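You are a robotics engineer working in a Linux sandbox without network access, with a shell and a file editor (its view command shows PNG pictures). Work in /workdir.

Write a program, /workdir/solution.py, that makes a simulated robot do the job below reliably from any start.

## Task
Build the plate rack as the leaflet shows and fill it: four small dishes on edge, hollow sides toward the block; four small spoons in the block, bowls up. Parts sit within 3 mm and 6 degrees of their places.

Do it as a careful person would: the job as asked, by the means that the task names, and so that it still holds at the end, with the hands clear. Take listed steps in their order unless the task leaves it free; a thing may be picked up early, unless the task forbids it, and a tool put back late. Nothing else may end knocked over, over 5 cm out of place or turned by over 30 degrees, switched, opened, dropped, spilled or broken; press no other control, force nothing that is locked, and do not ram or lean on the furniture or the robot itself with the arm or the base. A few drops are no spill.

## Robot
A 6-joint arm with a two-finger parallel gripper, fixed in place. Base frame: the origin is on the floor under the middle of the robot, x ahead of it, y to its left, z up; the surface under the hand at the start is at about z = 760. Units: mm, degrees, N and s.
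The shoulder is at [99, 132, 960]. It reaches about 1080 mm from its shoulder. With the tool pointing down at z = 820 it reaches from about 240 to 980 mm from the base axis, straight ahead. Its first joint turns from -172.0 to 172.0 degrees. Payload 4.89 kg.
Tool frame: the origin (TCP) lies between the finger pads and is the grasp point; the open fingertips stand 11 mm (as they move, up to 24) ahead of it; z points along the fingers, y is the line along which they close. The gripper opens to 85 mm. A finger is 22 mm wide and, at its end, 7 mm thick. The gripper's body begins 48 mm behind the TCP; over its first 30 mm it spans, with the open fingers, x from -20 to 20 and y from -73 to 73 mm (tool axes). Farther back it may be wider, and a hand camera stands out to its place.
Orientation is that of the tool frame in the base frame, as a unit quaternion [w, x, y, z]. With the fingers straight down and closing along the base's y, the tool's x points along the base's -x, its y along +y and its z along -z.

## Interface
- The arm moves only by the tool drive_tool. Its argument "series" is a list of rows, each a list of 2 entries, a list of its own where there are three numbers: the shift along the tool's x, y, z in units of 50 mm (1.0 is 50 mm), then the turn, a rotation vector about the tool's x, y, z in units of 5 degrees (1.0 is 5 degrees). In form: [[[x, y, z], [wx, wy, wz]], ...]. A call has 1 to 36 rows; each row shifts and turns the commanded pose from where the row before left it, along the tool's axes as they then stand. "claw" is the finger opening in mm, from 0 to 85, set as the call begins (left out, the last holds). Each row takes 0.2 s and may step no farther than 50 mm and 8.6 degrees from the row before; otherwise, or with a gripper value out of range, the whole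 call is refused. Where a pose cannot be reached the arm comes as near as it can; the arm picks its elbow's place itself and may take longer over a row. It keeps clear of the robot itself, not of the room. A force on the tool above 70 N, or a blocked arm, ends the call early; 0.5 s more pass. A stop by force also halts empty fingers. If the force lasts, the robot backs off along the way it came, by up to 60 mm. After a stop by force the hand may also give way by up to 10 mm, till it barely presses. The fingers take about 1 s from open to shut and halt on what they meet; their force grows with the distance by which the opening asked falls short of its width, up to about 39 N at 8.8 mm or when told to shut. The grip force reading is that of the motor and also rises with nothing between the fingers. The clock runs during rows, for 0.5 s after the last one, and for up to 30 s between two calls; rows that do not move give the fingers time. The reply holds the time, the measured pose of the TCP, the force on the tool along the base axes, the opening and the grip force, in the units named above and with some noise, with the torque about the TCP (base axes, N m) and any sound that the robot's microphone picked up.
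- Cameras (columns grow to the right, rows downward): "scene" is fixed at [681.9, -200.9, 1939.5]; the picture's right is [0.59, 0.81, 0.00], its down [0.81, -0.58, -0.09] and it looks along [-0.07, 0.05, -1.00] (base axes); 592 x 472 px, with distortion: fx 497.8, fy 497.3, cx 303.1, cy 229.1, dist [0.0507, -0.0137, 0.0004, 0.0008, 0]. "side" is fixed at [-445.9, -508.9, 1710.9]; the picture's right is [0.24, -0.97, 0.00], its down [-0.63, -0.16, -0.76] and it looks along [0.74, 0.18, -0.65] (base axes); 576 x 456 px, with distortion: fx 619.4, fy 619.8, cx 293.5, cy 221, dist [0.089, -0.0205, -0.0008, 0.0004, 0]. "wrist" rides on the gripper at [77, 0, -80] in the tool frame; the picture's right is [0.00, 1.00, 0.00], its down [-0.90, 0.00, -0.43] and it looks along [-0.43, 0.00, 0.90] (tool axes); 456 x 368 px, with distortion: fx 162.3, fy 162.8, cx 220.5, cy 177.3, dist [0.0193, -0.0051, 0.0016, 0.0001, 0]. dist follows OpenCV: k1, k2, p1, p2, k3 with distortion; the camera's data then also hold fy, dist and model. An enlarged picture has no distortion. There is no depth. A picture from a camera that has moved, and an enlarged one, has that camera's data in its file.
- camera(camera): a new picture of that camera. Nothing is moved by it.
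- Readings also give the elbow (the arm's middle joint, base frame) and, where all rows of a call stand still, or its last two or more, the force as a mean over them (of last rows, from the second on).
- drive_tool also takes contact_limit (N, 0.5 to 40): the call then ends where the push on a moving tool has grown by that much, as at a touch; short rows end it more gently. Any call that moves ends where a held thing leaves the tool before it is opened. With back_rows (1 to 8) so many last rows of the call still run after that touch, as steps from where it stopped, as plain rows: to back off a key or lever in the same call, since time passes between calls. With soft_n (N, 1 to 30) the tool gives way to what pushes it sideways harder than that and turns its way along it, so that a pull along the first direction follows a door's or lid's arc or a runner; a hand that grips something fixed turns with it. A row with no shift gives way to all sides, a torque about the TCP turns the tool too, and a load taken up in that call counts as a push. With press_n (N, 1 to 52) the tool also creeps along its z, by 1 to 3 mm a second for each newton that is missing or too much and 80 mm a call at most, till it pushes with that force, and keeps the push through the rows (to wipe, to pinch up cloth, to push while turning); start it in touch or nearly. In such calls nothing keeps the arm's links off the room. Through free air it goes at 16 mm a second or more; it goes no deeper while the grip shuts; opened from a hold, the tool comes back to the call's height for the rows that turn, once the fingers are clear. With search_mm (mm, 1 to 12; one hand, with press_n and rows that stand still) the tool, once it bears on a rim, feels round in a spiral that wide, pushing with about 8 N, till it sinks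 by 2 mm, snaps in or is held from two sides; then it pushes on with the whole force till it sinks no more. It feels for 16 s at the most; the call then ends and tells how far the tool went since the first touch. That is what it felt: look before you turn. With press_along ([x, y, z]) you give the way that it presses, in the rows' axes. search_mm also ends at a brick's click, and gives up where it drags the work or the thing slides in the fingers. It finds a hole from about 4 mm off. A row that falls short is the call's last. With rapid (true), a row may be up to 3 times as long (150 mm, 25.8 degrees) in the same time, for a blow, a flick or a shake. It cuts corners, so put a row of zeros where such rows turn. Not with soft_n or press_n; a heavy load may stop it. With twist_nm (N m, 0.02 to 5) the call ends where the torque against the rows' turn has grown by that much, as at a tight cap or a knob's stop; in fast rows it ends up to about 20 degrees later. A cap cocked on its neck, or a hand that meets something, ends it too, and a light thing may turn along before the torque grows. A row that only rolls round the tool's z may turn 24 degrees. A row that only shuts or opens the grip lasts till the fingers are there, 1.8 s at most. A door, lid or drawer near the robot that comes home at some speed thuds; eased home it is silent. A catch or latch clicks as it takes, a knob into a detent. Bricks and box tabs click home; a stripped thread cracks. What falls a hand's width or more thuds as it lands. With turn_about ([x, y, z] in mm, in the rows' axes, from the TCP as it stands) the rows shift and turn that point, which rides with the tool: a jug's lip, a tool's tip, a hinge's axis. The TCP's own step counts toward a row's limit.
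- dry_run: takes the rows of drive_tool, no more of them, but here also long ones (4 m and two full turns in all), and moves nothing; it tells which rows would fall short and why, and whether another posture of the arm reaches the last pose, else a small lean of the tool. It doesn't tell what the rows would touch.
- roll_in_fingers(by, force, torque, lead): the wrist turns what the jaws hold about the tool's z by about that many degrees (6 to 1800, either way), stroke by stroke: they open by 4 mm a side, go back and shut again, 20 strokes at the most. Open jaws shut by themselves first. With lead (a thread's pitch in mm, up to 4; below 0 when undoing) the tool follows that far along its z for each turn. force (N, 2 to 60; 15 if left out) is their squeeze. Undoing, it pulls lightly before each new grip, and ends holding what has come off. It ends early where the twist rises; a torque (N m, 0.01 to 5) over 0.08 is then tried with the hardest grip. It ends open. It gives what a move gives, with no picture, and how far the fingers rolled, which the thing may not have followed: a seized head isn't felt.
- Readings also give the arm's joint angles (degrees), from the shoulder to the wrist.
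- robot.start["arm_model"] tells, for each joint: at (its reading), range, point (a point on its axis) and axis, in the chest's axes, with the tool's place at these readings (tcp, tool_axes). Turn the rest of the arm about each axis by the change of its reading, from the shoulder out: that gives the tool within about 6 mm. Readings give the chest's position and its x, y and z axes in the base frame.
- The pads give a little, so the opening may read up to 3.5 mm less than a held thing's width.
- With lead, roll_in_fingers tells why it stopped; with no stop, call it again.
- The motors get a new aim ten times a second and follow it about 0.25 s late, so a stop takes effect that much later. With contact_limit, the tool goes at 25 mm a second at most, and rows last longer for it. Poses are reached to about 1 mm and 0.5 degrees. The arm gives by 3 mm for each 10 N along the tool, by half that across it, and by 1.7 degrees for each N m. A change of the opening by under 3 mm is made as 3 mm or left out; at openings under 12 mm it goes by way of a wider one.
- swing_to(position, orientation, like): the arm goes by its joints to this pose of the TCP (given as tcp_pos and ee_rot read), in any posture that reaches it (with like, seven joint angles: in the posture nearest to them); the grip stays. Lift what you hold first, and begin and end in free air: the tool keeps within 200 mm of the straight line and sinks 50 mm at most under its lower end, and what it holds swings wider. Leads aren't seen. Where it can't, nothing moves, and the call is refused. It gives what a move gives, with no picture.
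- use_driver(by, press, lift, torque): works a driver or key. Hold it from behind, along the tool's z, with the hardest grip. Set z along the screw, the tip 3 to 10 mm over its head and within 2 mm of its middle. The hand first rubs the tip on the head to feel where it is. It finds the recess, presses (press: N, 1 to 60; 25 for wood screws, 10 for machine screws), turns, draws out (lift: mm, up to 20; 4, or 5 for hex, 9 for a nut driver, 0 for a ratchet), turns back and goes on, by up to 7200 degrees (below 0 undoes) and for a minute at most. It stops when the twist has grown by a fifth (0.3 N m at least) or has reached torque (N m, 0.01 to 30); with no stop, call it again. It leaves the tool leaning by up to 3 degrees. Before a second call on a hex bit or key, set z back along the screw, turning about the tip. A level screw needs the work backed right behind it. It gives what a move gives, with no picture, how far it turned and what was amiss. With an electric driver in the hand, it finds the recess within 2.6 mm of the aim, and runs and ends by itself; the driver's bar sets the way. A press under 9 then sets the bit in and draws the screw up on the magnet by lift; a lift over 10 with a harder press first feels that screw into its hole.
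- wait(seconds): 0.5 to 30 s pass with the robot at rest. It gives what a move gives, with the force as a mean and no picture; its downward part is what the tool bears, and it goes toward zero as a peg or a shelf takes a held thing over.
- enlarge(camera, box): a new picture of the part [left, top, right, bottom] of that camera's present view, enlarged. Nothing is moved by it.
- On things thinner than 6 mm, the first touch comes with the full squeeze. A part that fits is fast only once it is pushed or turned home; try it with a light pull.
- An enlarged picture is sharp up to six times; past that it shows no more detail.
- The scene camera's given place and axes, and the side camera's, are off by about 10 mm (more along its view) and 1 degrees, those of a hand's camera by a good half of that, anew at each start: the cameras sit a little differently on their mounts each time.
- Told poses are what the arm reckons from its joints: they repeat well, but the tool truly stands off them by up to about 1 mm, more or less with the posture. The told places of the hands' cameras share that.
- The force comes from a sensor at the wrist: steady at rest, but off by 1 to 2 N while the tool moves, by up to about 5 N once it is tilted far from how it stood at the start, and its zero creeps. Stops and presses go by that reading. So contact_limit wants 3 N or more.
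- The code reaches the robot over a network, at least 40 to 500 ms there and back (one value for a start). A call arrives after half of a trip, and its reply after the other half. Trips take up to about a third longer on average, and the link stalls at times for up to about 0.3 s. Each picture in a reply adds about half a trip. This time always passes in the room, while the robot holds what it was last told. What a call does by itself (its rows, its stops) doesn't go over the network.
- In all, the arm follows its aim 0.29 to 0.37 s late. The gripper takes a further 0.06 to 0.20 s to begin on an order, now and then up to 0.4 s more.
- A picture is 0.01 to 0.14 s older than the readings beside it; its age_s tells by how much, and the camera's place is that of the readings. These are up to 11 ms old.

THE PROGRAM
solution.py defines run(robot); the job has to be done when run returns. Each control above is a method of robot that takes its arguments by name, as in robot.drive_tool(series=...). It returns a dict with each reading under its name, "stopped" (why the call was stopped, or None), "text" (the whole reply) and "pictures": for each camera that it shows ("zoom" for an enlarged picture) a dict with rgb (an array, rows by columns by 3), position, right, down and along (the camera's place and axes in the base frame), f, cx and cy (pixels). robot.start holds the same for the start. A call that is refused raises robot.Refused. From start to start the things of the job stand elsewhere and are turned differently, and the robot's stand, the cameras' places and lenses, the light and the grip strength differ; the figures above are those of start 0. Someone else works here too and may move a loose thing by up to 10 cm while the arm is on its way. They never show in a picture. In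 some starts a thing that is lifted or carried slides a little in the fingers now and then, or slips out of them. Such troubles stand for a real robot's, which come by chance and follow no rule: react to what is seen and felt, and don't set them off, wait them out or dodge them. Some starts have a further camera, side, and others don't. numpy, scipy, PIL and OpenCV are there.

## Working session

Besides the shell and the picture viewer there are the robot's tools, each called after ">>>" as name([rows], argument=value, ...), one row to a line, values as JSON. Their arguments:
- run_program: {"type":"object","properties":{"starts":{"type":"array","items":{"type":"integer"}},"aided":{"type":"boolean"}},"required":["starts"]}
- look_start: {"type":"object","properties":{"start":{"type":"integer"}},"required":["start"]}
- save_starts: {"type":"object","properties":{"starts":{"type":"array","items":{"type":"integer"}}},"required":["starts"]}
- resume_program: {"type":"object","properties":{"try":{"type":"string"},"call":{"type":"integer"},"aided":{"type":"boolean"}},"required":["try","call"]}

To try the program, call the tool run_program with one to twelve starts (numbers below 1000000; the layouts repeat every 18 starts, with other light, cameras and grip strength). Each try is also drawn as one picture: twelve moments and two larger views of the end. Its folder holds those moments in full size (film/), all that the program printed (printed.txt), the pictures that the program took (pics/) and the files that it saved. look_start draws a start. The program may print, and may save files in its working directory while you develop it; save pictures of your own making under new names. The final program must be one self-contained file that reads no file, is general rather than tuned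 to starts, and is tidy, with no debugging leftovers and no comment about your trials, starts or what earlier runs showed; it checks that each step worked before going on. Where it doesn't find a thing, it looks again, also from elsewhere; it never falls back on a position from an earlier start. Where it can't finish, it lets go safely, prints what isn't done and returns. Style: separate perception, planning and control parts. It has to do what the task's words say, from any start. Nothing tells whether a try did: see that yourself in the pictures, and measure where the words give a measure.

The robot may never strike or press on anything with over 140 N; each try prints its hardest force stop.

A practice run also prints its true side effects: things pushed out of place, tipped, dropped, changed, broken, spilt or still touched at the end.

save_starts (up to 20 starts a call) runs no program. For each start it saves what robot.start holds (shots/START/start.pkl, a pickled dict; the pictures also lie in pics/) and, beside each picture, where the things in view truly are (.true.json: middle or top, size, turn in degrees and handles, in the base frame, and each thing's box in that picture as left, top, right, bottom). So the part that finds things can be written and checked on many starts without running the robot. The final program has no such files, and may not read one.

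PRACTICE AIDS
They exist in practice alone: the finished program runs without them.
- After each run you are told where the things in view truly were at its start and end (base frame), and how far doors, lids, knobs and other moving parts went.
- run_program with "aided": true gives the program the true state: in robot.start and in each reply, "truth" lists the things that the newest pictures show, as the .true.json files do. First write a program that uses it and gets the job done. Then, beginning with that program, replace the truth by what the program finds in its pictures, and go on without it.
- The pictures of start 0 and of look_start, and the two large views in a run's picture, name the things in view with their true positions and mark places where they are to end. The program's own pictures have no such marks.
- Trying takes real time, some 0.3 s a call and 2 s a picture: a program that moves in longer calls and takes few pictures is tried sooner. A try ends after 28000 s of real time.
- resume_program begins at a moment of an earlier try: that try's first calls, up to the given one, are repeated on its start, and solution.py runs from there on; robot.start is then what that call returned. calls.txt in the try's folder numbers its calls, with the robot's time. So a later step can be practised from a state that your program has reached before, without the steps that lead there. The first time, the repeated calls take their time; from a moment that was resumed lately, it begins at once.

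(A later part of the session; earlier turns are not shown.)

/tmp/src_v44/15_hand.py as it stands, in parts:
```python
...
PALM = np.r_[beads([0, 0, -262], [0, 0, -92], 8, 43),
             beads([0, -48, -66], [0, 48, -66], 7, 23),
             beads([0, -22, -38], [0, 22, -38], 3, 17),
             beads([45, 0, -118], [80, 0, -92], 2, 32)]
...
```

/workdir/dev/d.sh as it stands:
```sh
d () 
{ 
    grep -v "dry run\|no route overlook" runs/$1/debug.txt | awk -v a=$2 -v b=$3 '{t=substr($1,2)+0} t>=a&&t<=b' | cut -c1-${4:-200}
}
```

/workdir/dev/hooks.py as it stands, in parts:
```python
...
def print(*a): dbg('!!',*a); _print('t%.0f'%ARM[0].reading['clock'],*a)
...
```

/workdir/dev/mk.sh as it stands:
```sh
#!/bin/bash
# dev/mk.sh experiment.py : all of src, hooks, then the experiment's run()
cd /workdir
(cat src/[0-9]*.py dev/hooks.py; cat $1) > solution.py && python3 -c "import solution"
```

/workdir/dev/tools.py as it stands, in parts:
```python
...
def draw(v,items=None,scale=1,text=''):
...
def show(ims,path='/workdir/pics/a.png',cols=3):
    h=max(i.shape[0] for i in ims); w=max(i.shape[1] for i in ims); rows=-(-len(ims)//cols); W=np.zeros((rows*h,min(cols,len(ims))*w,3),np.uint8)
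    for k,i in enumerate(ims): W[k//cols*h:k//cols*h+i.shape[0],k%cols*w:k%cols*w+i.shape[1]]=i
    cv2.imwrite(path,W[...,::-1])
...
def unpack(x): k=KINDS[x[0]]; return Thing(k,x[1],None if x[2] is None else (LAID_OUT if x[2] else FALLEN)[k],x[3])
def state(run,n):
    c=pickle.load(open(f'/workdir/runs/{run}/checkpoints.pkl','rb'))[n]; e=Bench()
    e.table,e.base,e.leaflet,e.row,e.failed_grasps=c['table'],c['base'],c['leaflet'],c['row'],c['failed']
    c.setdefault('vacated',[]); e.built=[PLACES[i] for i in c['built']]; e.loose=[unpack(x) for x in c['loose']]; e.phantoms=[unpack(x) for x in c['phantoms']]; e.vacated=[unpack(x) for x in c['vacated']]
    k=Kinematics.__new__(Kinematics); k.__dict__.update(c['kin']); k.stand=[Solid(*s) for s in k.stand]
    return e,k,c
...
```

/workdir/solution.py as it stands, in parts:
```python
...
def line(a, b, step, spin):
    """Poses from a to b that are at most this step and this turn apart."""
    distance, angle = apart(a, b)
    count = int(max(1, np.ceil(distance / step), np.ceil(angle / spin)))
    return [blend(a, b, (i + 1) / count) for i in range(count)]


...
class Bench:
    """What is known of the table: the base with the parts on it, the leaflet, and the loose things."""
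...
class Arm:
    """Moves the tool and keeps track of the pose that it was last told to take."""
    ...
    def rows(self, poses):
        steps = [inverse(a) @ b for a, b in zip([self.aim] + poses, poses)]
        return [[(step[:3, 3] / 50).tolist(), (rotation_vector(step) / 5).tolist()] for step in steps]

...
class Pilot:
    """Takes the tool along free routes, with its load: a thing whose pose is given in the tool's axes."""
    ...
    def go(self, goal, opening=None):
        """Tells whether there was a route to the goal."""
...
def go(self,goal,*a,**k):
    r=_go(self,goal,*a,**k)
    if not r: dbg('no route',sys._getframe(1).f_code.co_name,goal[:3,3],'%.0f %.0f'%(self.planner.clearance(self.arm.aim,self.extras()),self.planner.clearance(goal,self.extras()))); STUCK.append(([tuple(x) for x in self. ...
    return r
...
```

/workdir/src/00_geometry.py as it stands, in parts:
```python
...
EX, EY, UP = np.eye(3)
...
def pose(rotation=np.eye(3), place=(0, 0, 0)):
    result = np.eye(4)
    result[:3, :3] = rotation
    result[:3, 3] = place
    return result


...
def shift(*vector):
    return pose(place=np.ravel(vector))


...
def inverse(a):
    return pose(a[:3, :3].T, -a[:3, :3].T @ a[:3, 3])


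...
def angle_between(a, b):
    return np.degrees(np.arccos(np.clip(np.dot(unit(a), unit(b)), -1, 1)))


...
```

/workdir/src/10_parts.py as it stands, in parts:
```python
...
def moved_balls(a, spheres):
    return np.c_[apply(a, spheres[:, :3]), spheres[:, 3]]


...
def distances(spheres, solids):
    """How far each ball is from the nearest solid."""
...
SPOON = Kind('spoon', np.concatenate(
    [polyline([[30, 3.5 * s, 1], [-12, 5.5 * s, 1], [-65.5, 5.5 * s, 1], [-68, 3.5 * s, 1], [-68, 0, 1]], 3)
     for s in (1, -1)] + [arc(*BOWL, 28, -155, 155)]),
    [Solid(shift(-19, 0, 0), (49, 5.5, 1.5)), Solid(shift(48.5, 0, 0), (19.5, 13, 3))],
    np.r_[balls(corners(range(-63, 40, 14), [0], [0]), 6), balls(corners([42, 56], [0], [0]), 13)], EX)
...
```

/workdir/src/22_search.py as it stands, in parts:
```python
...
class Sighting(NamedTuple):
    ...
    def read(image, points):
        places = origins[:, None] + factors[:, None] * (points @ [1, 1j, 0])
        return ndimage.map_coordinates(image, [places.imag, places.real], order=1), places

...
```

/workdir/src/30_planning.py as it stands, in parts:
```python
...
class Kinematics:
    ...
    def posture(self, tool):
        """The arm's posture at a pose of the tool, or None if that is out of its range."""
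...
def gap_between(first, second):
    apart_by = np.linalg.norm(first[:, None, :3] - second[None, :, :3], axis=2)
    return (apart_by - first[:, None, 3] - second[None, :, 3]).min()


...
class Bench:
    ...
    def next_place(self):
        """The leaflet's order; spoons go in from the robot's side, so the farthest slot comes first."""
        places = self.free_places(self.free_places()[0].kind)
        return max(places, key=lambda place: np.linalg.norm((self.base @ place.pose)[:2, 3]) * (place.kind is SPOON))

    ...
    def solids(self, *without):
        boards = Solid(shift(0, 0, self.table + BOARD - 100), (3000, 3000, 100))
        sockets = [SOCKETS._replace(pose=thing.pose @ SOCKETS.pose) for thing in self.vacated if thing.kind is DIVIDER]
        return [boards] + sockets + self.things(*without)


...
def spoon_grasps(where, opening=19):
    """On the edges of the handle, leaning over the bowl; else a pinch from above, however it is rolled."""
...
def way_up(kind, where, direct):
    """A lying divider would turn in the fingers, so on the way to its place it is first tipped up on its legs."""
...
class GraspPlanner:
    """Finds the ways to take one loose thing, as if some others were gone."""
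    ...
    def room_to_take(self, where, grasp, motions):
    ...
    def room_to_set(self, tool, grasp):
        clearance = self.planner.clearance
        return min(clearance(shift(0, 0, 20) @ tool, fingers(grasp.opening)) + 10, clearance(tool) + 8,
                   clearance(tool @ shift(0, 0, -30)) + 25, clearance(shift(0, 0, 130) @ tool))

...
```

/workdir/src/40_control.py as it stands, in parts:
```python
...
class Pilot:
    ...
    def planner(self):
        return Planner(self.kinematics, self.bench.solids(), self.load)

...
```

View /workdir/pics/a.png

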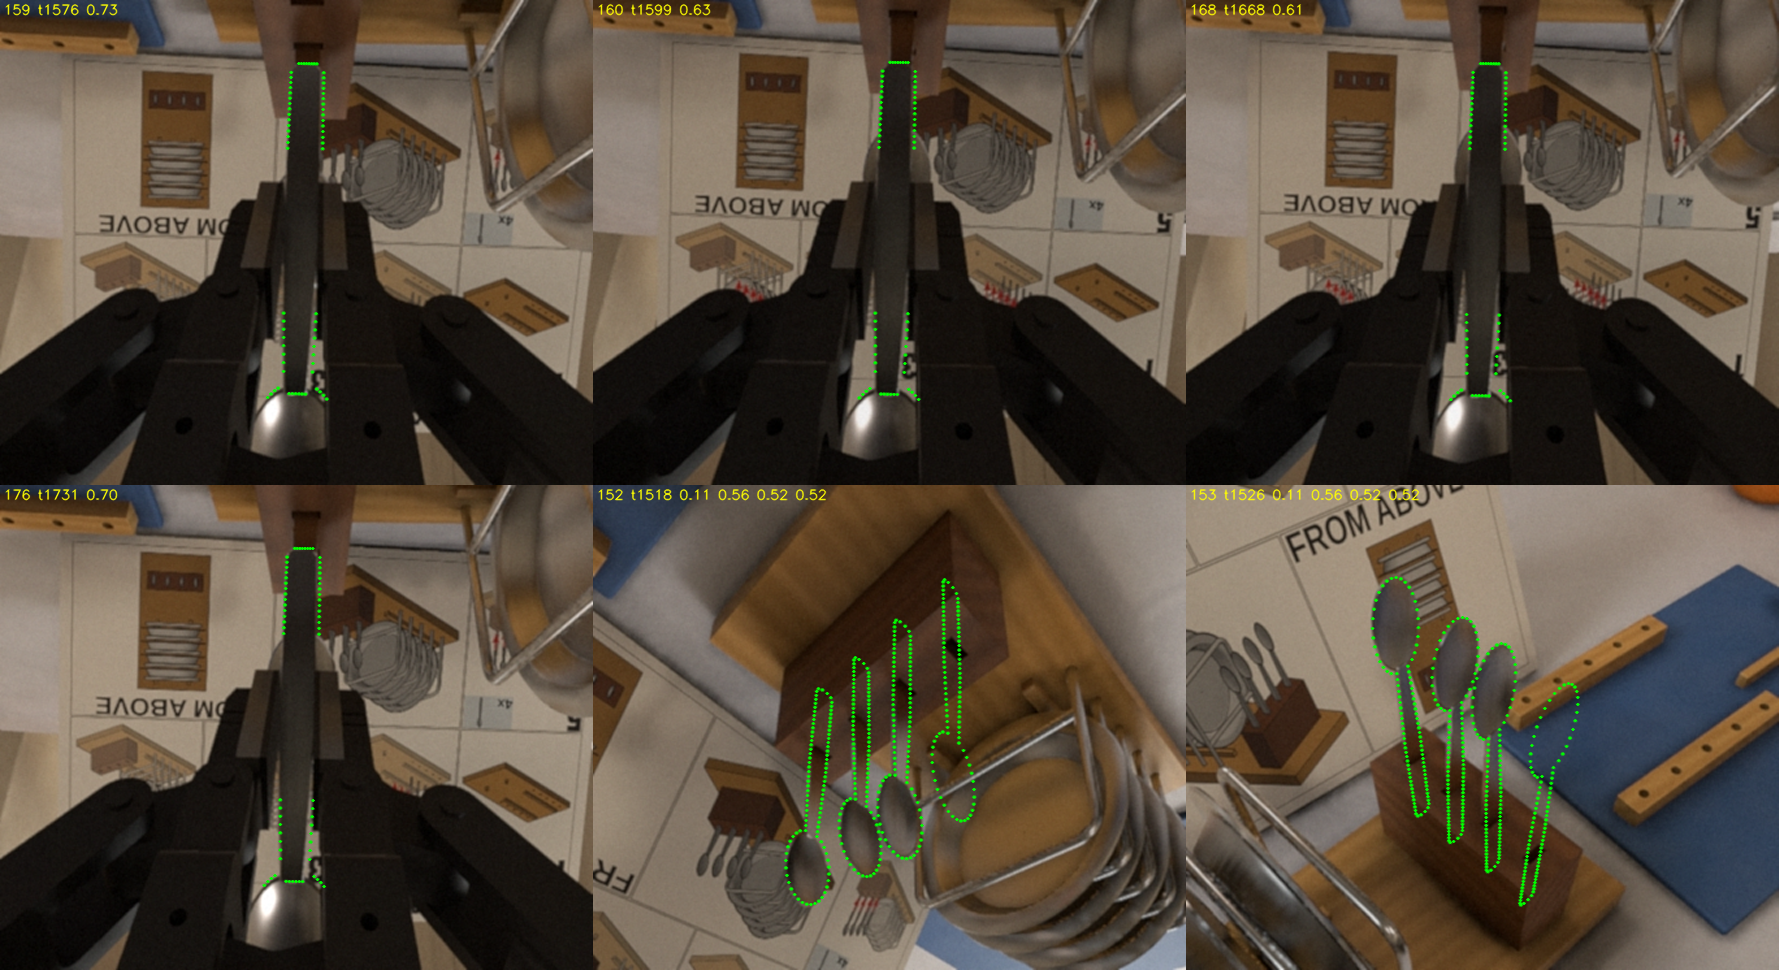

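```bash
cd /workdir; cat > dev/t54.py <<'E'
exec(open('/workdir/dev/tools.py').read().split("if __name__")[0])
e,k,c=state('044_start66',14)
load=unpack(c['load']); plan=c['plan']; goal=plan[3]
for up in (70,48,30,22,10,4,0):
    tool=e.base@shift(0,0,up)@goal@inverse(load.pose); p=k.posture(tool); limbs=p.limbs; hand=moved_balls(tool,PALM)
    print(up,tool[:3,3],tool[:3,2],p.angles,'spare %.1f'%p.spare,'solids %.0f'%distances(np.r_[limbs[9:],hand],e.solids()).min(),'stand %.0f'%distances(np.r_[limbs[16:],hand],k.stand).min(),'self %.0f %.0f'%(gap_between(limbs[:20],hand[3:]),gap_between(limbs[:9],np.r_[limbs[24:],hand[:3]])+10))
print(k.low,k.high,k.foot,k.wrist_side,k.hand,k.link)
print(c['call'])
E
python3 dev/t54.py; awk '$2>1570 && $2<1604' runs/044_start66/calls.txt | cut -c1-200; cat dev/resume.py
```

```text
70 [ 345.5  -300.29  934.74] [ 0.49 -0.42 -0.77] [-80.94  32.49  24.57 -33.18] spare 8.4 solids 59 stand 33 self 100 52
48 [ 345.5  -300.29  912.74] [ 0.49 -0.42 -0.77] [-80.94  32.49  24.57 -33.18] spare 6.5 solids 52 stand 24 self 100 41
30 [ 345.5  -300.29  894.74] [ 0.49 -0.42 -0.77] [-80.94  32.49  24.57 -33.18] spare 5.3 solids 52 stand 18 self 100 34
22 [ 345.5  -300.29  886.74] [ 0.49 -0.42 -0.77] [-80.94  32.49  24.57 -33.18] spare 4.8 solids 52 stand 16 self 100 32
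10 [ 345.5  -300.29  874.74] [ 0.49 -0.42 -0.77] [-80.94  32.49  24.57 -33.18] spare 4.2 solids 46 stand 15 self 100 29
4 [ 345.5  -300.29  868.74] [ 0.49 -0.42 -0.77] [-80.94  32.49  24.57 -33.18] spare 3.9 solids 44 stand 16 self 100 28
0 [ 345.5  -300.29  864.74] [ 0.49 -0.42 -0.77] [-80.94  32.49  24.57 -33.18] spare 3.7 solids 42 stand 16 self 100 27
[-170.  -95.    2.  -66. -170. -175.] [170. 112. 164. 273. 170. 175.] [ 60.    0.1 959.7] 134.03301000000002 242.00128999999978 100.0339552272447
936
915 1572.8 s drive_tool
916 1574.0 s drive_tool
917 1574.4 s enlarge
918 1575.7 s drive_tool
919 1576.1 s enlarge
920 1577.7 s drive_tool
921 1578.9 s drive_tool
922 1581.4 s drive_tool
923 1582.6 s drive_tool
924 1583.7 s drive_tool
925 1584.8 s drive_tool
926 1586.0 s drive_tool
927 1587.1 s drive_tool
928 1588.2 s drive_tool
929 1589.8 s drive_tool
930 1593.5 s drive_tool
931 1594.7 s drive_tool
932 1597.8 s drive_tool
933 1598.9 s drive_tool
934 1599.3 s enlarge
935 1600.7 s drive_tool
936 1601.8 s drive_tool
937 1602.9 s drive_tool
"""dev/resume.py RUN checkpoint [experiment.py]: builds solution.py for resume_program"""
import pickle,sys,base64,zlib,os
c=pickle.load(open(f'/workdir/runs/{sys.argv[1]}/checkpoints.pkl','rb'))[int(sys.argv[2])]
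open('/tmp/resume.py','w').write((open(sys.argv[3]).read() if len(sys.argv)>3 else '')+'\nRESUME=%r\n'%base64.b64encode(zlib.compress(pickle.dumps(c))))
os.system('/workdir/dev/mk.sh /tmp/resume.py'); print('call',c['call'],c['what'],'clock',c['clock'])
os.system(f"grep -E '^ *({c['call']-1}|{c['call']}|{c['call']+1})\\b' /workdir/runs/{sys.argv[1]}/calls.txt | cut -c1-90")
```

```bash
cd /workdir; cp solution.py /tmp/solution_044.py; cat >> dev/t54.py <<'E'
tool=e.base@goal@inverse(load.pose)
open('/workdir/dev/e54.py','w').write('''
T=np.array(%r)
def run(robot):
    arm=Arm(robot); pilot=Pilot(arm,Bench()); pilot.bench.leaflet=shift(3000,0,0); pilot.bench.base=shift(3000,0,0); pilot.bench.solids=lambda *a:[]
    print(pilot.go(shift(0,0,130)@T))
    for up in (70,48,30,22,10,4,0):
        print(up,robot.dry_run(series=arm.rows(line(arm.aim,shift(0,0,up)@T,10,5)))['text'][:300])
    for up in (70,48,30,22,10,4,0):
        r=robot.drive_tool(series=arm.rows(line(arm.aim,shift(0,0,up)@T,3,5)),contact_limit=8); arm.aim=shift(0,0,up)@T
        print(up,r['stopped'],r['tcp_pos'],r['joint angles'],r['text'][:160] if up>22 else r['text'][:700])
'''%(shift(0,0,0)@tool).tolist())
E
python3 dev/t54.py >/dev/null; cat src/[0-9]*.py dev/e54.py > solution.py; cat dev/e54.py | head -3 | cut -c1-200
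```

```text
T=np.array([[-0.5834077109237629, 0.6495853529161274, 0.4875185247843228, 345.5001835987439], [0.4980448855925097, 0.7602885160790289, -0.41702837339588517, -300.2927186764702], [-0.6415502589226056, 
def run(robot):
```

>>> run_program(starts=[66], aided=true)

```text
start 66: the program ran to its end; ended at 24 s after 16 calls; force stops 0; side effects: none; picture: runs/045_start66/film.png
truly, at the start (base frame, mm): plate rack base middle [452.0, -272.0, 776.0], turned -130.0 degrees; wire divider middle [323.0, -455.0, 833.0], turned -135.0 degrees; wire divider middle [300.0, -478.0, 833.0], turned -135.0 degrees; wire divider middle [278.0, -500.0, 833.0], turned -135.0 degrees; wire divider middle [255.0, -523.0, 833.0], turned -135.0 degrees; wire divider middle [232.0, -545.0, 833.0], turned -135.0 degrees; small steel dish middle [767.0, 39.0, 777.0], turned 44.0 degrees; small steel dish middle [647.0, -76.0, 777.0], turned 44.0 degrees; small steel dish middle [890.0, -91.0, 777.0], turned 44.0 degrees; small steel dish middle [762.0, -195.0, 777.0], turned 44.0 degrees; spoon block middle [216.0, -383.0, 798.0], turned -36.0 degrees; small steel spoon middle [177.0, -535.0, 778.0], turned -135.0 degrees; small steel spoon middle [154.0, -557.0, 778.0], turned -135.0 degrees; small steel spoon middle [132.0, -580.0, 778.0], turned -135.0 degrees; small steel spoon middle [109.0, -603.0, 778.0], turned -135.0 degrees; small blue board middle [209.0, -513.0, 771.0], turned -135.0 degrees
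truly, at the end (base frame, mm): plate rack base middle [452.0, -272.0, 776.0], turned -130.0 degrees; wire divider middle [323.0, -455.0, 833.0], turned -135.0 degrees; wire divider middle [300.0, -478.0, 833.0], turned -135.0 degrees; wire divider middle [278.0, -500.0, 833.0], turned -135.0 degrees; wire divider middle [255.0, -523.0, 833.0], turned -135.0 degrees; wire divider middle [232.0, -545.0, 833.0], turned -135.0 degrees; small steel dish middle [767.0, 39.0, 777.0], turned 44.0 degrees; small steel dish middle [647.0, -76.0, 777.0], turned 44.0 degrees; small steel dish middle [890.0, -91.0, 777.0], turned 44.0 degrees; small steel dish middle [762.0, -195.0, 777.0], turned 44.0 degrees; spoon block middle [216.0, -383.0, 798.0], turned -36.0 degrees; small steel spoon middle [177.0, -535.0, 778.0], turned -135.0 degrees; small steel spoon middle [154.0, -557.0, 778.0], turned -135.0 degrees; small steel spoon middle [132.0, -580.0, 778.0], turned -135.0 degrees; small steel spoon middle [109.0, -603.0, 778.0], turned -135.0 degrees; small blue board middle [209.0, -513.0, 771.0], turned -135.0 degrees
-0.5, 0.8, 1.7]
moment: [0.02, 0.12, -0.03]
width: 85.1
grip_for
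48 None [345.8, -300.6, 913.1] [-80.8, -8.7, 0.0, 157.3, 181.2, 65.6, -33.0] clock: 15.6
tcp_pos: [345.8, -300.6, 913.1]
ee_rot: [0.319, 0.326, 0.882, -0.119]
wrist_force: [-1.3, 0.2, 1.6]
moment: [0.09, 0.01, 0.07]
width: 85.1
grip_forc
30 None [346.0, -300.9, 895.4] [-80.8, -3.0, 0.0, 158.6, 188.1, 65.6, -33.1] clock: 17.7
tcp_pos: [346.0, -300.9, 895.4]
ee_rot: [0.319, 0.326, 0.882, -0.119]
wrist_force: [-0.3, 1.8, 1.8]
moment: [-0.09, 0.14, -0.08]
width: 85.1
grip_fo
22 None [345.7, -300.7, 888.4] [-80.8, -0.7, 0.0, 159.0, 190.8, 65.6, -33.1] clock: 19.2
tcp_pos: [345.7, -300.7, 888.4]
ee_rot: [0.319, 0.325, 0.882, -0.118]
wrist_force: [-0.9, 1.2, 1.7]
moment: [-0.02, 0.06, -0.01]
width: 85.1
grip_force: 0.0
joint angles: [-80.8, -0.7, 0.0, 159.0, 190.8, 65.6, -33.1]
elbow: [65.9, 6.1, 1385.0]
joints allow a turn about the tool's z of: [200.0, -140.0]
chest position: [-0.0, 0.1, 959.7]
chest axes: [[1.0, 0.0, 0.0], [0.0, 1.0, 0.0], [0.0, 0.0, 1.0]]
10 None [345.7, -300.7, 888.6] [-80.8, -0.7, 0.0, 159.0, 190.8, 65.6, -33.1] clock: 21.0
tcp_pos: [345.7, -300.7, 888.6]
ee_rot: [0.319, 0.326, 0.882, -0.119]
wrist_force: [-1.2, 1.0, 1.7]
moment: [0.0, 0.02, 0.02]
width: 85.1
grip_force: 0.0
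joint angles: [-80.8, -0.7, 0.0, 159.0, 190.8, 65.6, -33.1]
elbow: [65.9, 6.1, 1385.0]
joints allow a turn about the tool's z of: [200.0, -140.0]
chest position: [-0.0, 0.1, 959.7]
chest axes: [[1.0, 0.0, 0.0], [0.0, 1.0, 0.0], [0.0, 0.0, 1.0]]
4 None [345.7, -300.7, 888.6] [-80.8, -0.7, 0.0, 159.0, 190.8, 65.6, -33.1] clock: 22.3
tcp_pos: [345.7, -300.7, 888.6]
ee_rot: [0.319, 0.326, 0.882, -0.119]
wrist_force: [-0.9, 1.1, 1.6]
moment: [-0.01, 0.05, -0.01]
width: 85.1
grip_force: 0.2
joint angles: [-80.8, -0.7, 0.0, 159.0, 190.8, 65.6, -33.1]
elbow: [65.9, 6.1, 1385.0]
joints allow a turn about the tool's z of: [200.0, -140.0]
chest position: [-0.0, 0.1, 959.7]
chest axes: [[1.0, 0.0, 0.0], [0.0, 1.0, 0.0], [0.0, 0.0, 1.0]]
0 None [345.7, -300.7, 888.5] [-80.8, -0.7, 0.0, 159.0, 190.8, 65.6, -33.1] clock: 23.6
tcp_pos: [345.7, -300.7, 888.5]
ee_rot: [0.319, 0.326, 0.882, -0.119]
wrist_force: [-0.8, 1.2, 1.6]
moment: [-0.01, 0.07, -0.01]
width: 85.1
grip_force: 0.1
joint angles: [-80.8, -0.7, 0.0, 159.0, 190.8, 65.6, -33.1]
elbow: [65.9, 6.1, 1385.0]
joints allow a turn about the tool's z of: [200.0, -140.0]
chest position: [-0.0, 0.1, 959.7]
chest axes: [[1.0, 0.0, 0.0], [0.0, 1.0, 0.0], [0.0, 0.0, 1.0]]
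```

```bash
cd /workdir; grep -v -E "^(tcp_pos|ee_rot|wrist_force|moment|width|grip_f|joint|elbow|chest)" runs/045_start66/printed.txt | cut -c1-330 | head -30; python3 - <<'E'
import pickle
d=pickle.load(open('/workdir/shots/0/start.pkl','rb')); print(d['arm_model']['range'], d['arm_model']['at'])
E
grep -h -A12 "== pick block" runs/044_start74/debug.txt | cut -c1-170; python3 - <<'E'
import glob,pickle,numpy as np
print(sorted(glob.glob('/workdir/shots/*'))[:30])
B=[]
for r in sorted(glob.glob('/workdir/runs/04[34]_*')):
    c=pickle.load(open(r+'/checkpoints.pkl','rb'))[0]; B.append((int(r.split('start')[1])%18,*c['base'][:2,3].round(),round(np.degrees(np.arctan2(c['base'][1,0],c['base'][0,0]))),*c['kin']['foot'].round()))
for b in sorted(B): print(*b,end=' | ')
E
```

```text
True
70 every row is in reach
48 every row is in reach
30 every row is in reach
22 would fall short: row 11 (row 11: the arm would meet the robot's body; short by 4.0 mm and 0.0 degrees; no clear posture reaches the last pose from here; it does with the tool turned by [-9.0, 7.0, -10.0] degrees about the base axes)
10 would fall short: row 12, 13 (row 12: the arm would meet the robot's body; short by 6.0 mm and 0.0 degrees; no clear posture reaches the last pose from here; it does with the tool turned by [-9.0, 7.0, -10.0] degrees about the base axes)
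4 would fall short: row 12, 13 (row 12: the arm would meet the robot's body; short by 10.0 mm and 0.0 degrees; no clear posture reaches the last pose from here; it does with the tool turned by [-9.0, 7.0, -10.0] degrees about the base axes)
0 would fall short: row 12, 13, 14 (row 12: the arm would meet the robot's body; short by 8.0 mm and 0.0 degrees; no clear posture reaches the last pose from here; it does with the tool turned by [-9.0, 7.0, -10.0] degrees about the base axes)
70 None [346.2, -300.6, 935.4] [-80.7, -14.8, 0.0, 155.4, 173.2, 65.6, -33.0] clock: 13.0
48 None [345.8, -300.6, 913.1] [-80.8, -8.7, 0.0, 157.3, 181.2, 65.6, -33.0] clock: 15.6
30 None [346.0, -300.9, 895.4] [-80.8, -3.0, 0.0, 158.6, 188.1, 65.6, -33.1] clock: 17.7
22 None [345.7, -300.7, 888.4] [-80.8, -0.7, 0.0, 159.0, 190.8, 65.6, -33.1] clock: 19.2
10 None [345.7, -300.7, 888.6] [-80.8, -0.7, 0.0, 159.0, 190.8, 65.6, -33.1] clock: 21.0
4 None [345.7, -300.7, 888.6] [-80.8, -0.7, 0.0, 159.0, 190.8, 65.6, -33.1] clock: 22.3
0 None [345.7, -300.7, 888.5] [-80.8, -0.7, 0.0, 159.0, 190.8, 65.6, -33.1] clock: 23.6
[[-170.0, 170.0], [-95.0, 112.0], [0.0, 0.0], [2.0, 164.0], [-66.0, 273.0], [-170.0, 170.0], [-175.0, 175.0]] [-16.54, 9.95, 0.0, 86.16, 95.99, 90.04, -16.56]
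t572 == pick block w 14.0 #5
t584   fit inspect block [85, 86] q0.95 n256 [ 0. -0.  0.] [-1. -0. -0.] [ 267. -337.  828.] tilt 0
t590 == take block w 58.0  merit 26 direct z [ 0.  0. -1.] at [ 0.  0. -4.]
t590   fit confirm block [87] q0.95 n106 [-0.21 -0.08  0.03] [-0.01 -0.05 -0.03]
t596   creep True [0.22 0.2  0.13] F [0.5, -0.4, 0.3]
t599 grip 0 [ 267.1 -336.5  824.4] F [0.36, -0.22, 0.93] w 40.0 g 33.9  
t603   load [88] q0.91 [-0.15 -0.2  -0.17] [-0.01  0.27 -0.04]
t603 == deliver block w 40.0 
t609   fit fit_rack 128 [89] q0.70 n87 [-0.09  0.36  0.  ] [ 0.    0.   -0.05]
t610   load [90] q0.89 [ 0.05 -0.06  0.24] [ 0.01  0.05 -0.01]
t612   creep True [-0.08  0.08 -0.09] F [0.5, -0.2, -1.2]
t615   creep True [ 0.02  0.18 -0.49] F [0.6, 0.2, -1.4]
t619   creep True [0.32 0.18 3.61] F [0.5, -0.1, -1.2]
['/workdir/shots/0', '/workdir/shots/1', '/workdir/shots/10', '/workdir/shots/11', '/workdir/shots/12', '/workdir/shots/13', '/workdir/shots/14', '/workdir/shots/15', '/workdir/shots/16', '/workdir/shots/17', '/workdir/shots/2', '/workdir/shots/3', '/workdir/shots/4', '/workdir/shots/5', '/workdir/shots/6', '/workdir/shots/7', '/workdir/shots/8', '/workdir/shots/9']
0 606.0 -217.0 -132 60.0 0.0 960.0 | 0 607.0 -215.0 -132 60.0 -0.0 960.0 | 1 533.0 -216.0 -138 60.0 -0.0 960.0 | 1 534.0 -216.0 -138 60.0 -0.0 960.0 | 2 526.0 -201.0 -144 60.0 -0.0 960.0 | 2 526.0 -201.0 -144 60.0 0.0 960.0 | 3 544.0 -234.0 -135 60.0 -0.0 960.0 | 3 545.0 -233.0 -135 60.0 0.0 960.0 | 4 650.0 -339.0 -135 60.0 -0.0 960.0 | 5 644.0 -330.0 -138 60.0 0.0 960.0 | 6 509.0 -269.0 -135 60.0 0.0 960.0 | 7 579.0 -269.0 -135 60.0 0.0 960.0 | 8 615.0 -162.0 -135 60.0 0.0 960.0 | 9 686.0 -304.0 -135 60.0 -0.0 960.0 | 10 509.0 -269.0 -135 60.0 -0.0 960.0 | 11 613.0 -225.0 -136 60.0 0.0 960.0 | 12 452.0 -272.0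 -130 60.0 0.0 960.0 | 13 638.0 -246.0 -140 60.0 -0.0 960.0 | 14 570.0 -263.0 -138 60.0 -0.0 960.0 | 15 628.0 -258.0 -136 60.0 -0.0 960.0 | 16 625.0 -333.0 -134 60.0 -0.0 960.0 | 16 625.0 -331.0 -134 60.0 0.0 960.0 | 17 538.0 -295.0 -133 60.0 0.0 960.0 | 17 538.0 -295.0 -133 60.0 -0.0 960.0 | 
```

```bash
cd /workdir; cat > dev/t55.py <<'E'
exec(open('/workdir/dev/tools.py').read().split("if __name__")[0])
e,k,c=state('044_start66',13)
place=e.next_place(); thing=[t for t in e.loose if t.kind is SPOON][0]
g=GraspPlanner(k,e,thing)
def parts(tool):
    p=k.posture(tool)
    if p is None: return 'none'
    limbs=p.limbs; hand=moved_balls(tool,PALM); B=np.r_[limbs[16:],hand]; d=distances(B,k.stand)
    return 'spare %.1f'%p.spare+' solids %.0f'%distances(np.r_[limbs[9:],hand],g.planner.solids).min()+' stand %.0f (%d at %s)'%(d.min(),d.argmin()+16,(B[d.argmin(),:3]-k.foot).round())+' self %.0f %.0f'%(gap_between(limbs[:20],hand[3:]),gap_between(limbs[:9],np.r_[limbs[24:],hand[:3]])+10)
for gr in spoon_grasps(thing.pose):
    if gr.rough: continue
    print('tilt',round(angle_between((thing.pose@gr.tool)[:3,2],-UP)),'take %.0f'%g.room_to_take(thing.pose,gr,way_up(SPOON,thing.pose,True)),parts(thing.pose@gr.tool))
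    for twin in SPOON.twins:
        s=e.base@place.pose@twin@inverse(gr.held); print('    set %.0f'%g.room_to_set(s,gr),parts(s))
E
python3 dev/t55.py; cd runs/044_start74; source ../../dev/d.sh; cd /workdir; d 044_start74 618 700 170;  d 044_start74 1300 2330 150 | grep -E "take|creep|!!|inspect|stock"
```

```text
tilt 49 take 28 spare 44.8 solids 36 stand 452 (43 at [ 118. -603. -121.]) self 40 281
    set -24 spare 8.1 solids -32 stand 307 (45 at [ 330. -338.  -67.]) self 77 277
    set 6 spare 3.7 solids 41 stand 17 (18 at [  28. -129.   74.]) self 100 27
tilt 54 take 7 spare 42.9 solids 32 stand 455 (43 at [ 122. -606. -127.]) self 38 282
    set -25 spare 9.4 solids -33 stand 304 (45 at [ 327. -335.  -64.]) self 77 273
    set 30 spare 7.0 solids 39 stand 32 (18 at [  37. -139.   92.]) self 97 46
tilt 44 take 43 spare 46.9 solids 40 stand 436 (16 at [  33. -545.  134.]) self 43 281
    set -31 spare 6.7 solids -39 stand 310 (45 at [ 333. -340.  -71.]) self 76 281
    set -26 spare 0.8 solids 41 stand 8 (20 at [  -2. -124.   15.]) self 102 13
tilt 59 take -6 spare 41.2 solids 14 stand 458 (43 at [ 125. -609. -133.]) self 36 283
    set -21 spare 10.7 solids -29 stand 295 (16 at [ 198. -310.  234.]) self 78 265
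    set 31 spare 10.6 solids 37 stand 52 (18 at [  47. -152.  108.]) self 95 67
t619   creep True [0.32 0.18 3.61] F [0.5, -0.1, -1.2]
t620   fit load_stays 128 [91] q0.91 n58 [ 0.03 -0.06  0.03] [0.31 0.09 0.01]
t620 == release block w 40.0 
t623 grip 60 [ 452.8 -254.2  836.9] F [0.63, 0.04, 0.47] w 60.5 g 0.0  
t626   fit fit_rack 256 [92] q0.78 n213 [-0.35 -0.27  0.  ] [0.   0.   0.06]
t634 !! Block: the arm fell short.
t634 == recover block w 60.5 #6
t637 grip 70.5 [ 263.  -224.5  954.3] F [1.09, 0.23, 0.72] w 70.5 g 0.0  
t666   fit fit_rack 256 [96] q0.75 n256 [ 0.1  -0.36  0.  ] [ 0.    0.   -0.07]
t666   fit fit_rack 256 [97] q0.64 n256 [-0.31 -0.1   0.  ] [ 0.    0.   -0.12]
t666 no route view_from [ 257.84 -224.29  953.86] 91 22
t681   review block [98, 99] x 0.84
t1335   fit inspect spoon [164, 165] q0.91 n192 [-0.  0.  0.] [ 0.  1. -0.] [ 203. -508.  780.] tilt 0
t1339 == take spoon w 19.5  merit 23 direct z [-0.71  0.   -0.71] at [-2.  0. 18.]
t1345   creep True [ 0.85 -0.24  0.69] F [0.7, 0.2, 0.1]
t1356 !! Spoon: the arm was stopped: stopped in row 18: the held thing left the tool; the commanded pose is now the measured one.
t1468   stock 16s spo 0.77(179,-531,778) spo* 0.83(259,-454,774) spo* 0.52(186,-537,803)
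t1504   fit inspect spoon* [189, 190, 191, 192] q0.91 n384 [0. 1. 0.] [-0.  1. -0.] [ 261. -454.  775.] tilt 7
t1508 == take spoon w 20.0  merit 27 rest [410.  55.] z [ 0.    0.01 -1.  ] at [ 8. -0. 19.]
t1515   creep False [ 1.28 -0.98 11.52] F [0.3, 0.5, 0.7]
t1515 !! Spoon: the fingers met something beside it.
t1630   stock 14s spo* 0.82(259,-454,774) spo 0.79(179,-531,779) spo* 0.55(185,-536,805)
t1664   fit inspect spoon* [215, 216, 217, 218] q0.90 n384 [0. 1. 0.] [ 0.  0. -0.] [ 260. -455.  775.] tilt 7
t1668 == take spoon w 19.5  merit 25 rest [410.  55.] z [ 0.    0.02 -1.  ] at [-19.  -0.  19.]
t1675   creep False [ 0.9  -0.74 10.83] F [0.7, 0.6, 0.7]
t1675 !! Spoon: the fingers met something beside it.
t1790   stock 15s spo* 0.83(259,-454,775) spo 0.78(179,-531,779) spo* 0.56(184,-534,804)
t1825   fit inspect spoon* [241, 242, 243, 244] q0.88 n384 [ 1.  0. -1.] [-0.  0. -0.] [ 261. -455.  774.] tilt 7
t1834 == take spoon w 19.5  merit 26 rest [410.  55.] z [ 0.    0.02 -1.  ] at [-19.  -0.  19.]
t1841   creep False [ 1.08 -0.72 11.33] F [0.1, 0.2, 0.8]
t1841 !! Spoon: the fingers met something beside it.
t1960   stock 15s spo* 0.83(259,-454,774) spo 0.78(179,-531,779) spo* 0.56(185,-535,805)
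t1994   fit inspect spoon* [267, 268, 269, 270] q0.89 n384 [0. 1. 0.] [ 0.  0. -0.] [ 260. -455.  775.] tilt 7
t2003 == take spoon w 20.0  merit 25 rest [410.  55.] z [ 0.    0.02 -1.  ] at [ 8. -0. 19.]
t2013   creep False [ 1.14 -0.76 11.89] F [0.6, 0.2, 0.6]
t2013 !! Spoon: the fingers met something beside it.
t2132   stock 15s spo* 0.84(259,-455,774) spo 0.78(179,-531,779) spo* 0.56(184,-534,804)
t2167   fit inspect spoon* [293, 294, 295, 296] q0.87 n384 [0. 1. 0.] [-1.  0. -0.] [ 260. -455.  774.] tilt 7
t2172 == take spoon w 20.5  merit 22 rest [410.  55.] z [-0.42  0.03 -0.91] at [-9. -1. 22.]
t2181   creep False [ 5.62 -4.08 11.05] F [0.8, 0.5, 0.3]
t2181 !! Spoon: the fingers met something beside it.
t2296   stock 14s spo* 0.83(259,-454,775) spo 0.79(179,-531,780) spo* 0.55(183,-533,805)
t2330   fit inspect spoon* [319, 320, 321, 322] q0.90 n384 [ 1.  1. -1.] [ 0. -0. -0.] [ 260. -454.  774.] tilt 7
```

```bash
cd /workdir; source dev/d.sh; d 044_start74 2330 2420 150 | grep -E "take|creep|!!|inspect|stock|grip"; d 044_start73 1390 2030 150 | grep -E "take|creep F|!!|inspect|stock"; python3 - <<'E'
exec(open('/workdir/dev/tools.py').read().split("if __name__")[0])
L=load('044_start74'); ims=[draw(L[i],None,1.3,str(i)) for i in (189,191,193)]
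L=load('044_start73'); idx=[i for i,v in enumerate(L) if 1560<v.clock<1645 and v.caller!='overlook']; print(idx,[L[i].caller for i in idx])
ims+=[draw(L[i],None,1.3,str(i)) for i in (idx[-5],idx[-3],idx[-1])]
show(ims)
E
```

```text
t2330   fit inspect spoon* [319, 320, 321, 322] q0.90 n384 [ 1.  1. -1.] [ 0. -0. -0.] [ 260. -454.  774.] tilt 7
t2334 == take spoon w 20.5  merit 22 rest [378.  50.] z [ 0.    0.02 -1.  ] at [-48.  -0.  19.]
t2345   creep True [ 0.23 -0.58  2.57] F [0.8, 0.3, 0.6]
t2348 grip 0 [ 222.6 -429.6  802.1] F [0.91, -0.1, 2.27] w 10.8 g 35.0  
t2360   creep False [-0.1   0.14  3.44] F [0.9, 0.4, 0.6]
t2362 grip 19 [ 214.5 -429.4  802.1] F [0.78, 0.33, 0.36] w 19.5 g 0.0  
t2380   fit inspect spoon* [324, 325, 326, 327] q0.92 n384 [-0.  0. -0.] [-2.  1. -0.] [ 249. -463.  779.] tilt 2
t2384 == take spoon w 19.5  merit 22 direct z [-0.71  0.   -0.71] at [-2.  0. 18.]
t2392   creep True [ 2.74 -2.13  3.34] F [1.4, 0.8, -0.1]
t2394 grip 0 [ 250.8 -463.6  800.7] F [1.64, 0.51, 0.02] w 10.8 g 35.0  
t2411   creep True [ 0.03 -0.05  0.85] F [0.6, 0.3, -0.5]
t2414   creep True [-0.07  0.15  0.05] F [0.9, 0.2, -0.1]
t2420   creep True [-0.47  0.25 -0.05] F [0.6, 0.3, -0.2]
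t1393 !! Spoon: the arm was stopped: stopped in row 5: the held thing left the tool; the commanded pose is now the measured one.
t1494   stock 15s spo 0.76(202,-508,780) spo 0.72(179,-531,781) spo* 0.74(218,-487,780) spo* 0.59(421,-465,769)
t1529   fit inspect spoon* [201, 202, 203, 204] q0.81 n384 [ 0. -0. -1.] [ 1.  0. -0.] [ 218. -488.  780.] tilt 5
t1534 == take spoon w 19.9  merit 21 direct z [-0.77  0.   -0.64] at [-0.  0. 17.]
t1623   fit inspect spoon* [212, 213, 214, 215] q0.65 n380 [ -0. -10.  -1.] [17. -0. -2.] [ 423. -466.  760.] tilt 90
t1631 == take spoon w 19.5  merit 7 rest [410. -15.] z [ 0.42 -0.91 -0.01] at [-58.  22.   0.]
t1641   creep False [-8.82 -9.16 27.05] F [1.2, 1.1, 2.3]
t1641 !! Spoon: the fingers met something beside it.
t1743   stock 16s spo* 0.80(421,-467,764) spo 0.74(202,-509,780) spo 0.70(179,-531,780)
t1782   fit inspect spoon* [238, 239, 240, 241] q0.57 n380 [ 5. -6. -1.] [17.  0.  0.] [ 424. -465.  759.] tilt 90
t1796 == take spoon w 19.9  merit 6 rest [410. -15.] z [ 0.42 -0.91  0.  ] at [-58.  22.  -0.]
t1806   creep False [-9.91 -9.66 27.81] F [0.1, 0.5, 2.5]
t1806 !! Spoon: the fingers met something beside it.
t1910   stock 16s spo 0.74(202,-509,779) spo 0.70(179,-532,779)
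t1939   fit inspect spoon [264, 265] q0.82 n192 [-0.  0. -0.] [ 0.  0. -0.] [ 202. -510.  780.] tilt 0
t1942 == take spoon w 20.4  merit 23 direct z [-0.71  0.   -0.71] at [-2.  0. 18.]
t2025   fit inspect spoon [273, 274] q0.82 n192 [-0. -0.  0.] [ 0.  0. -0.] [ 180. -532.  780.] tilt 0
[209, 210, 211, 212, 213, 214, 215, 216] ['load_stays', 'view_from', 'view_from', 'views_of', 'views_of', 'views_of', 'views_of', 'confirm']
```

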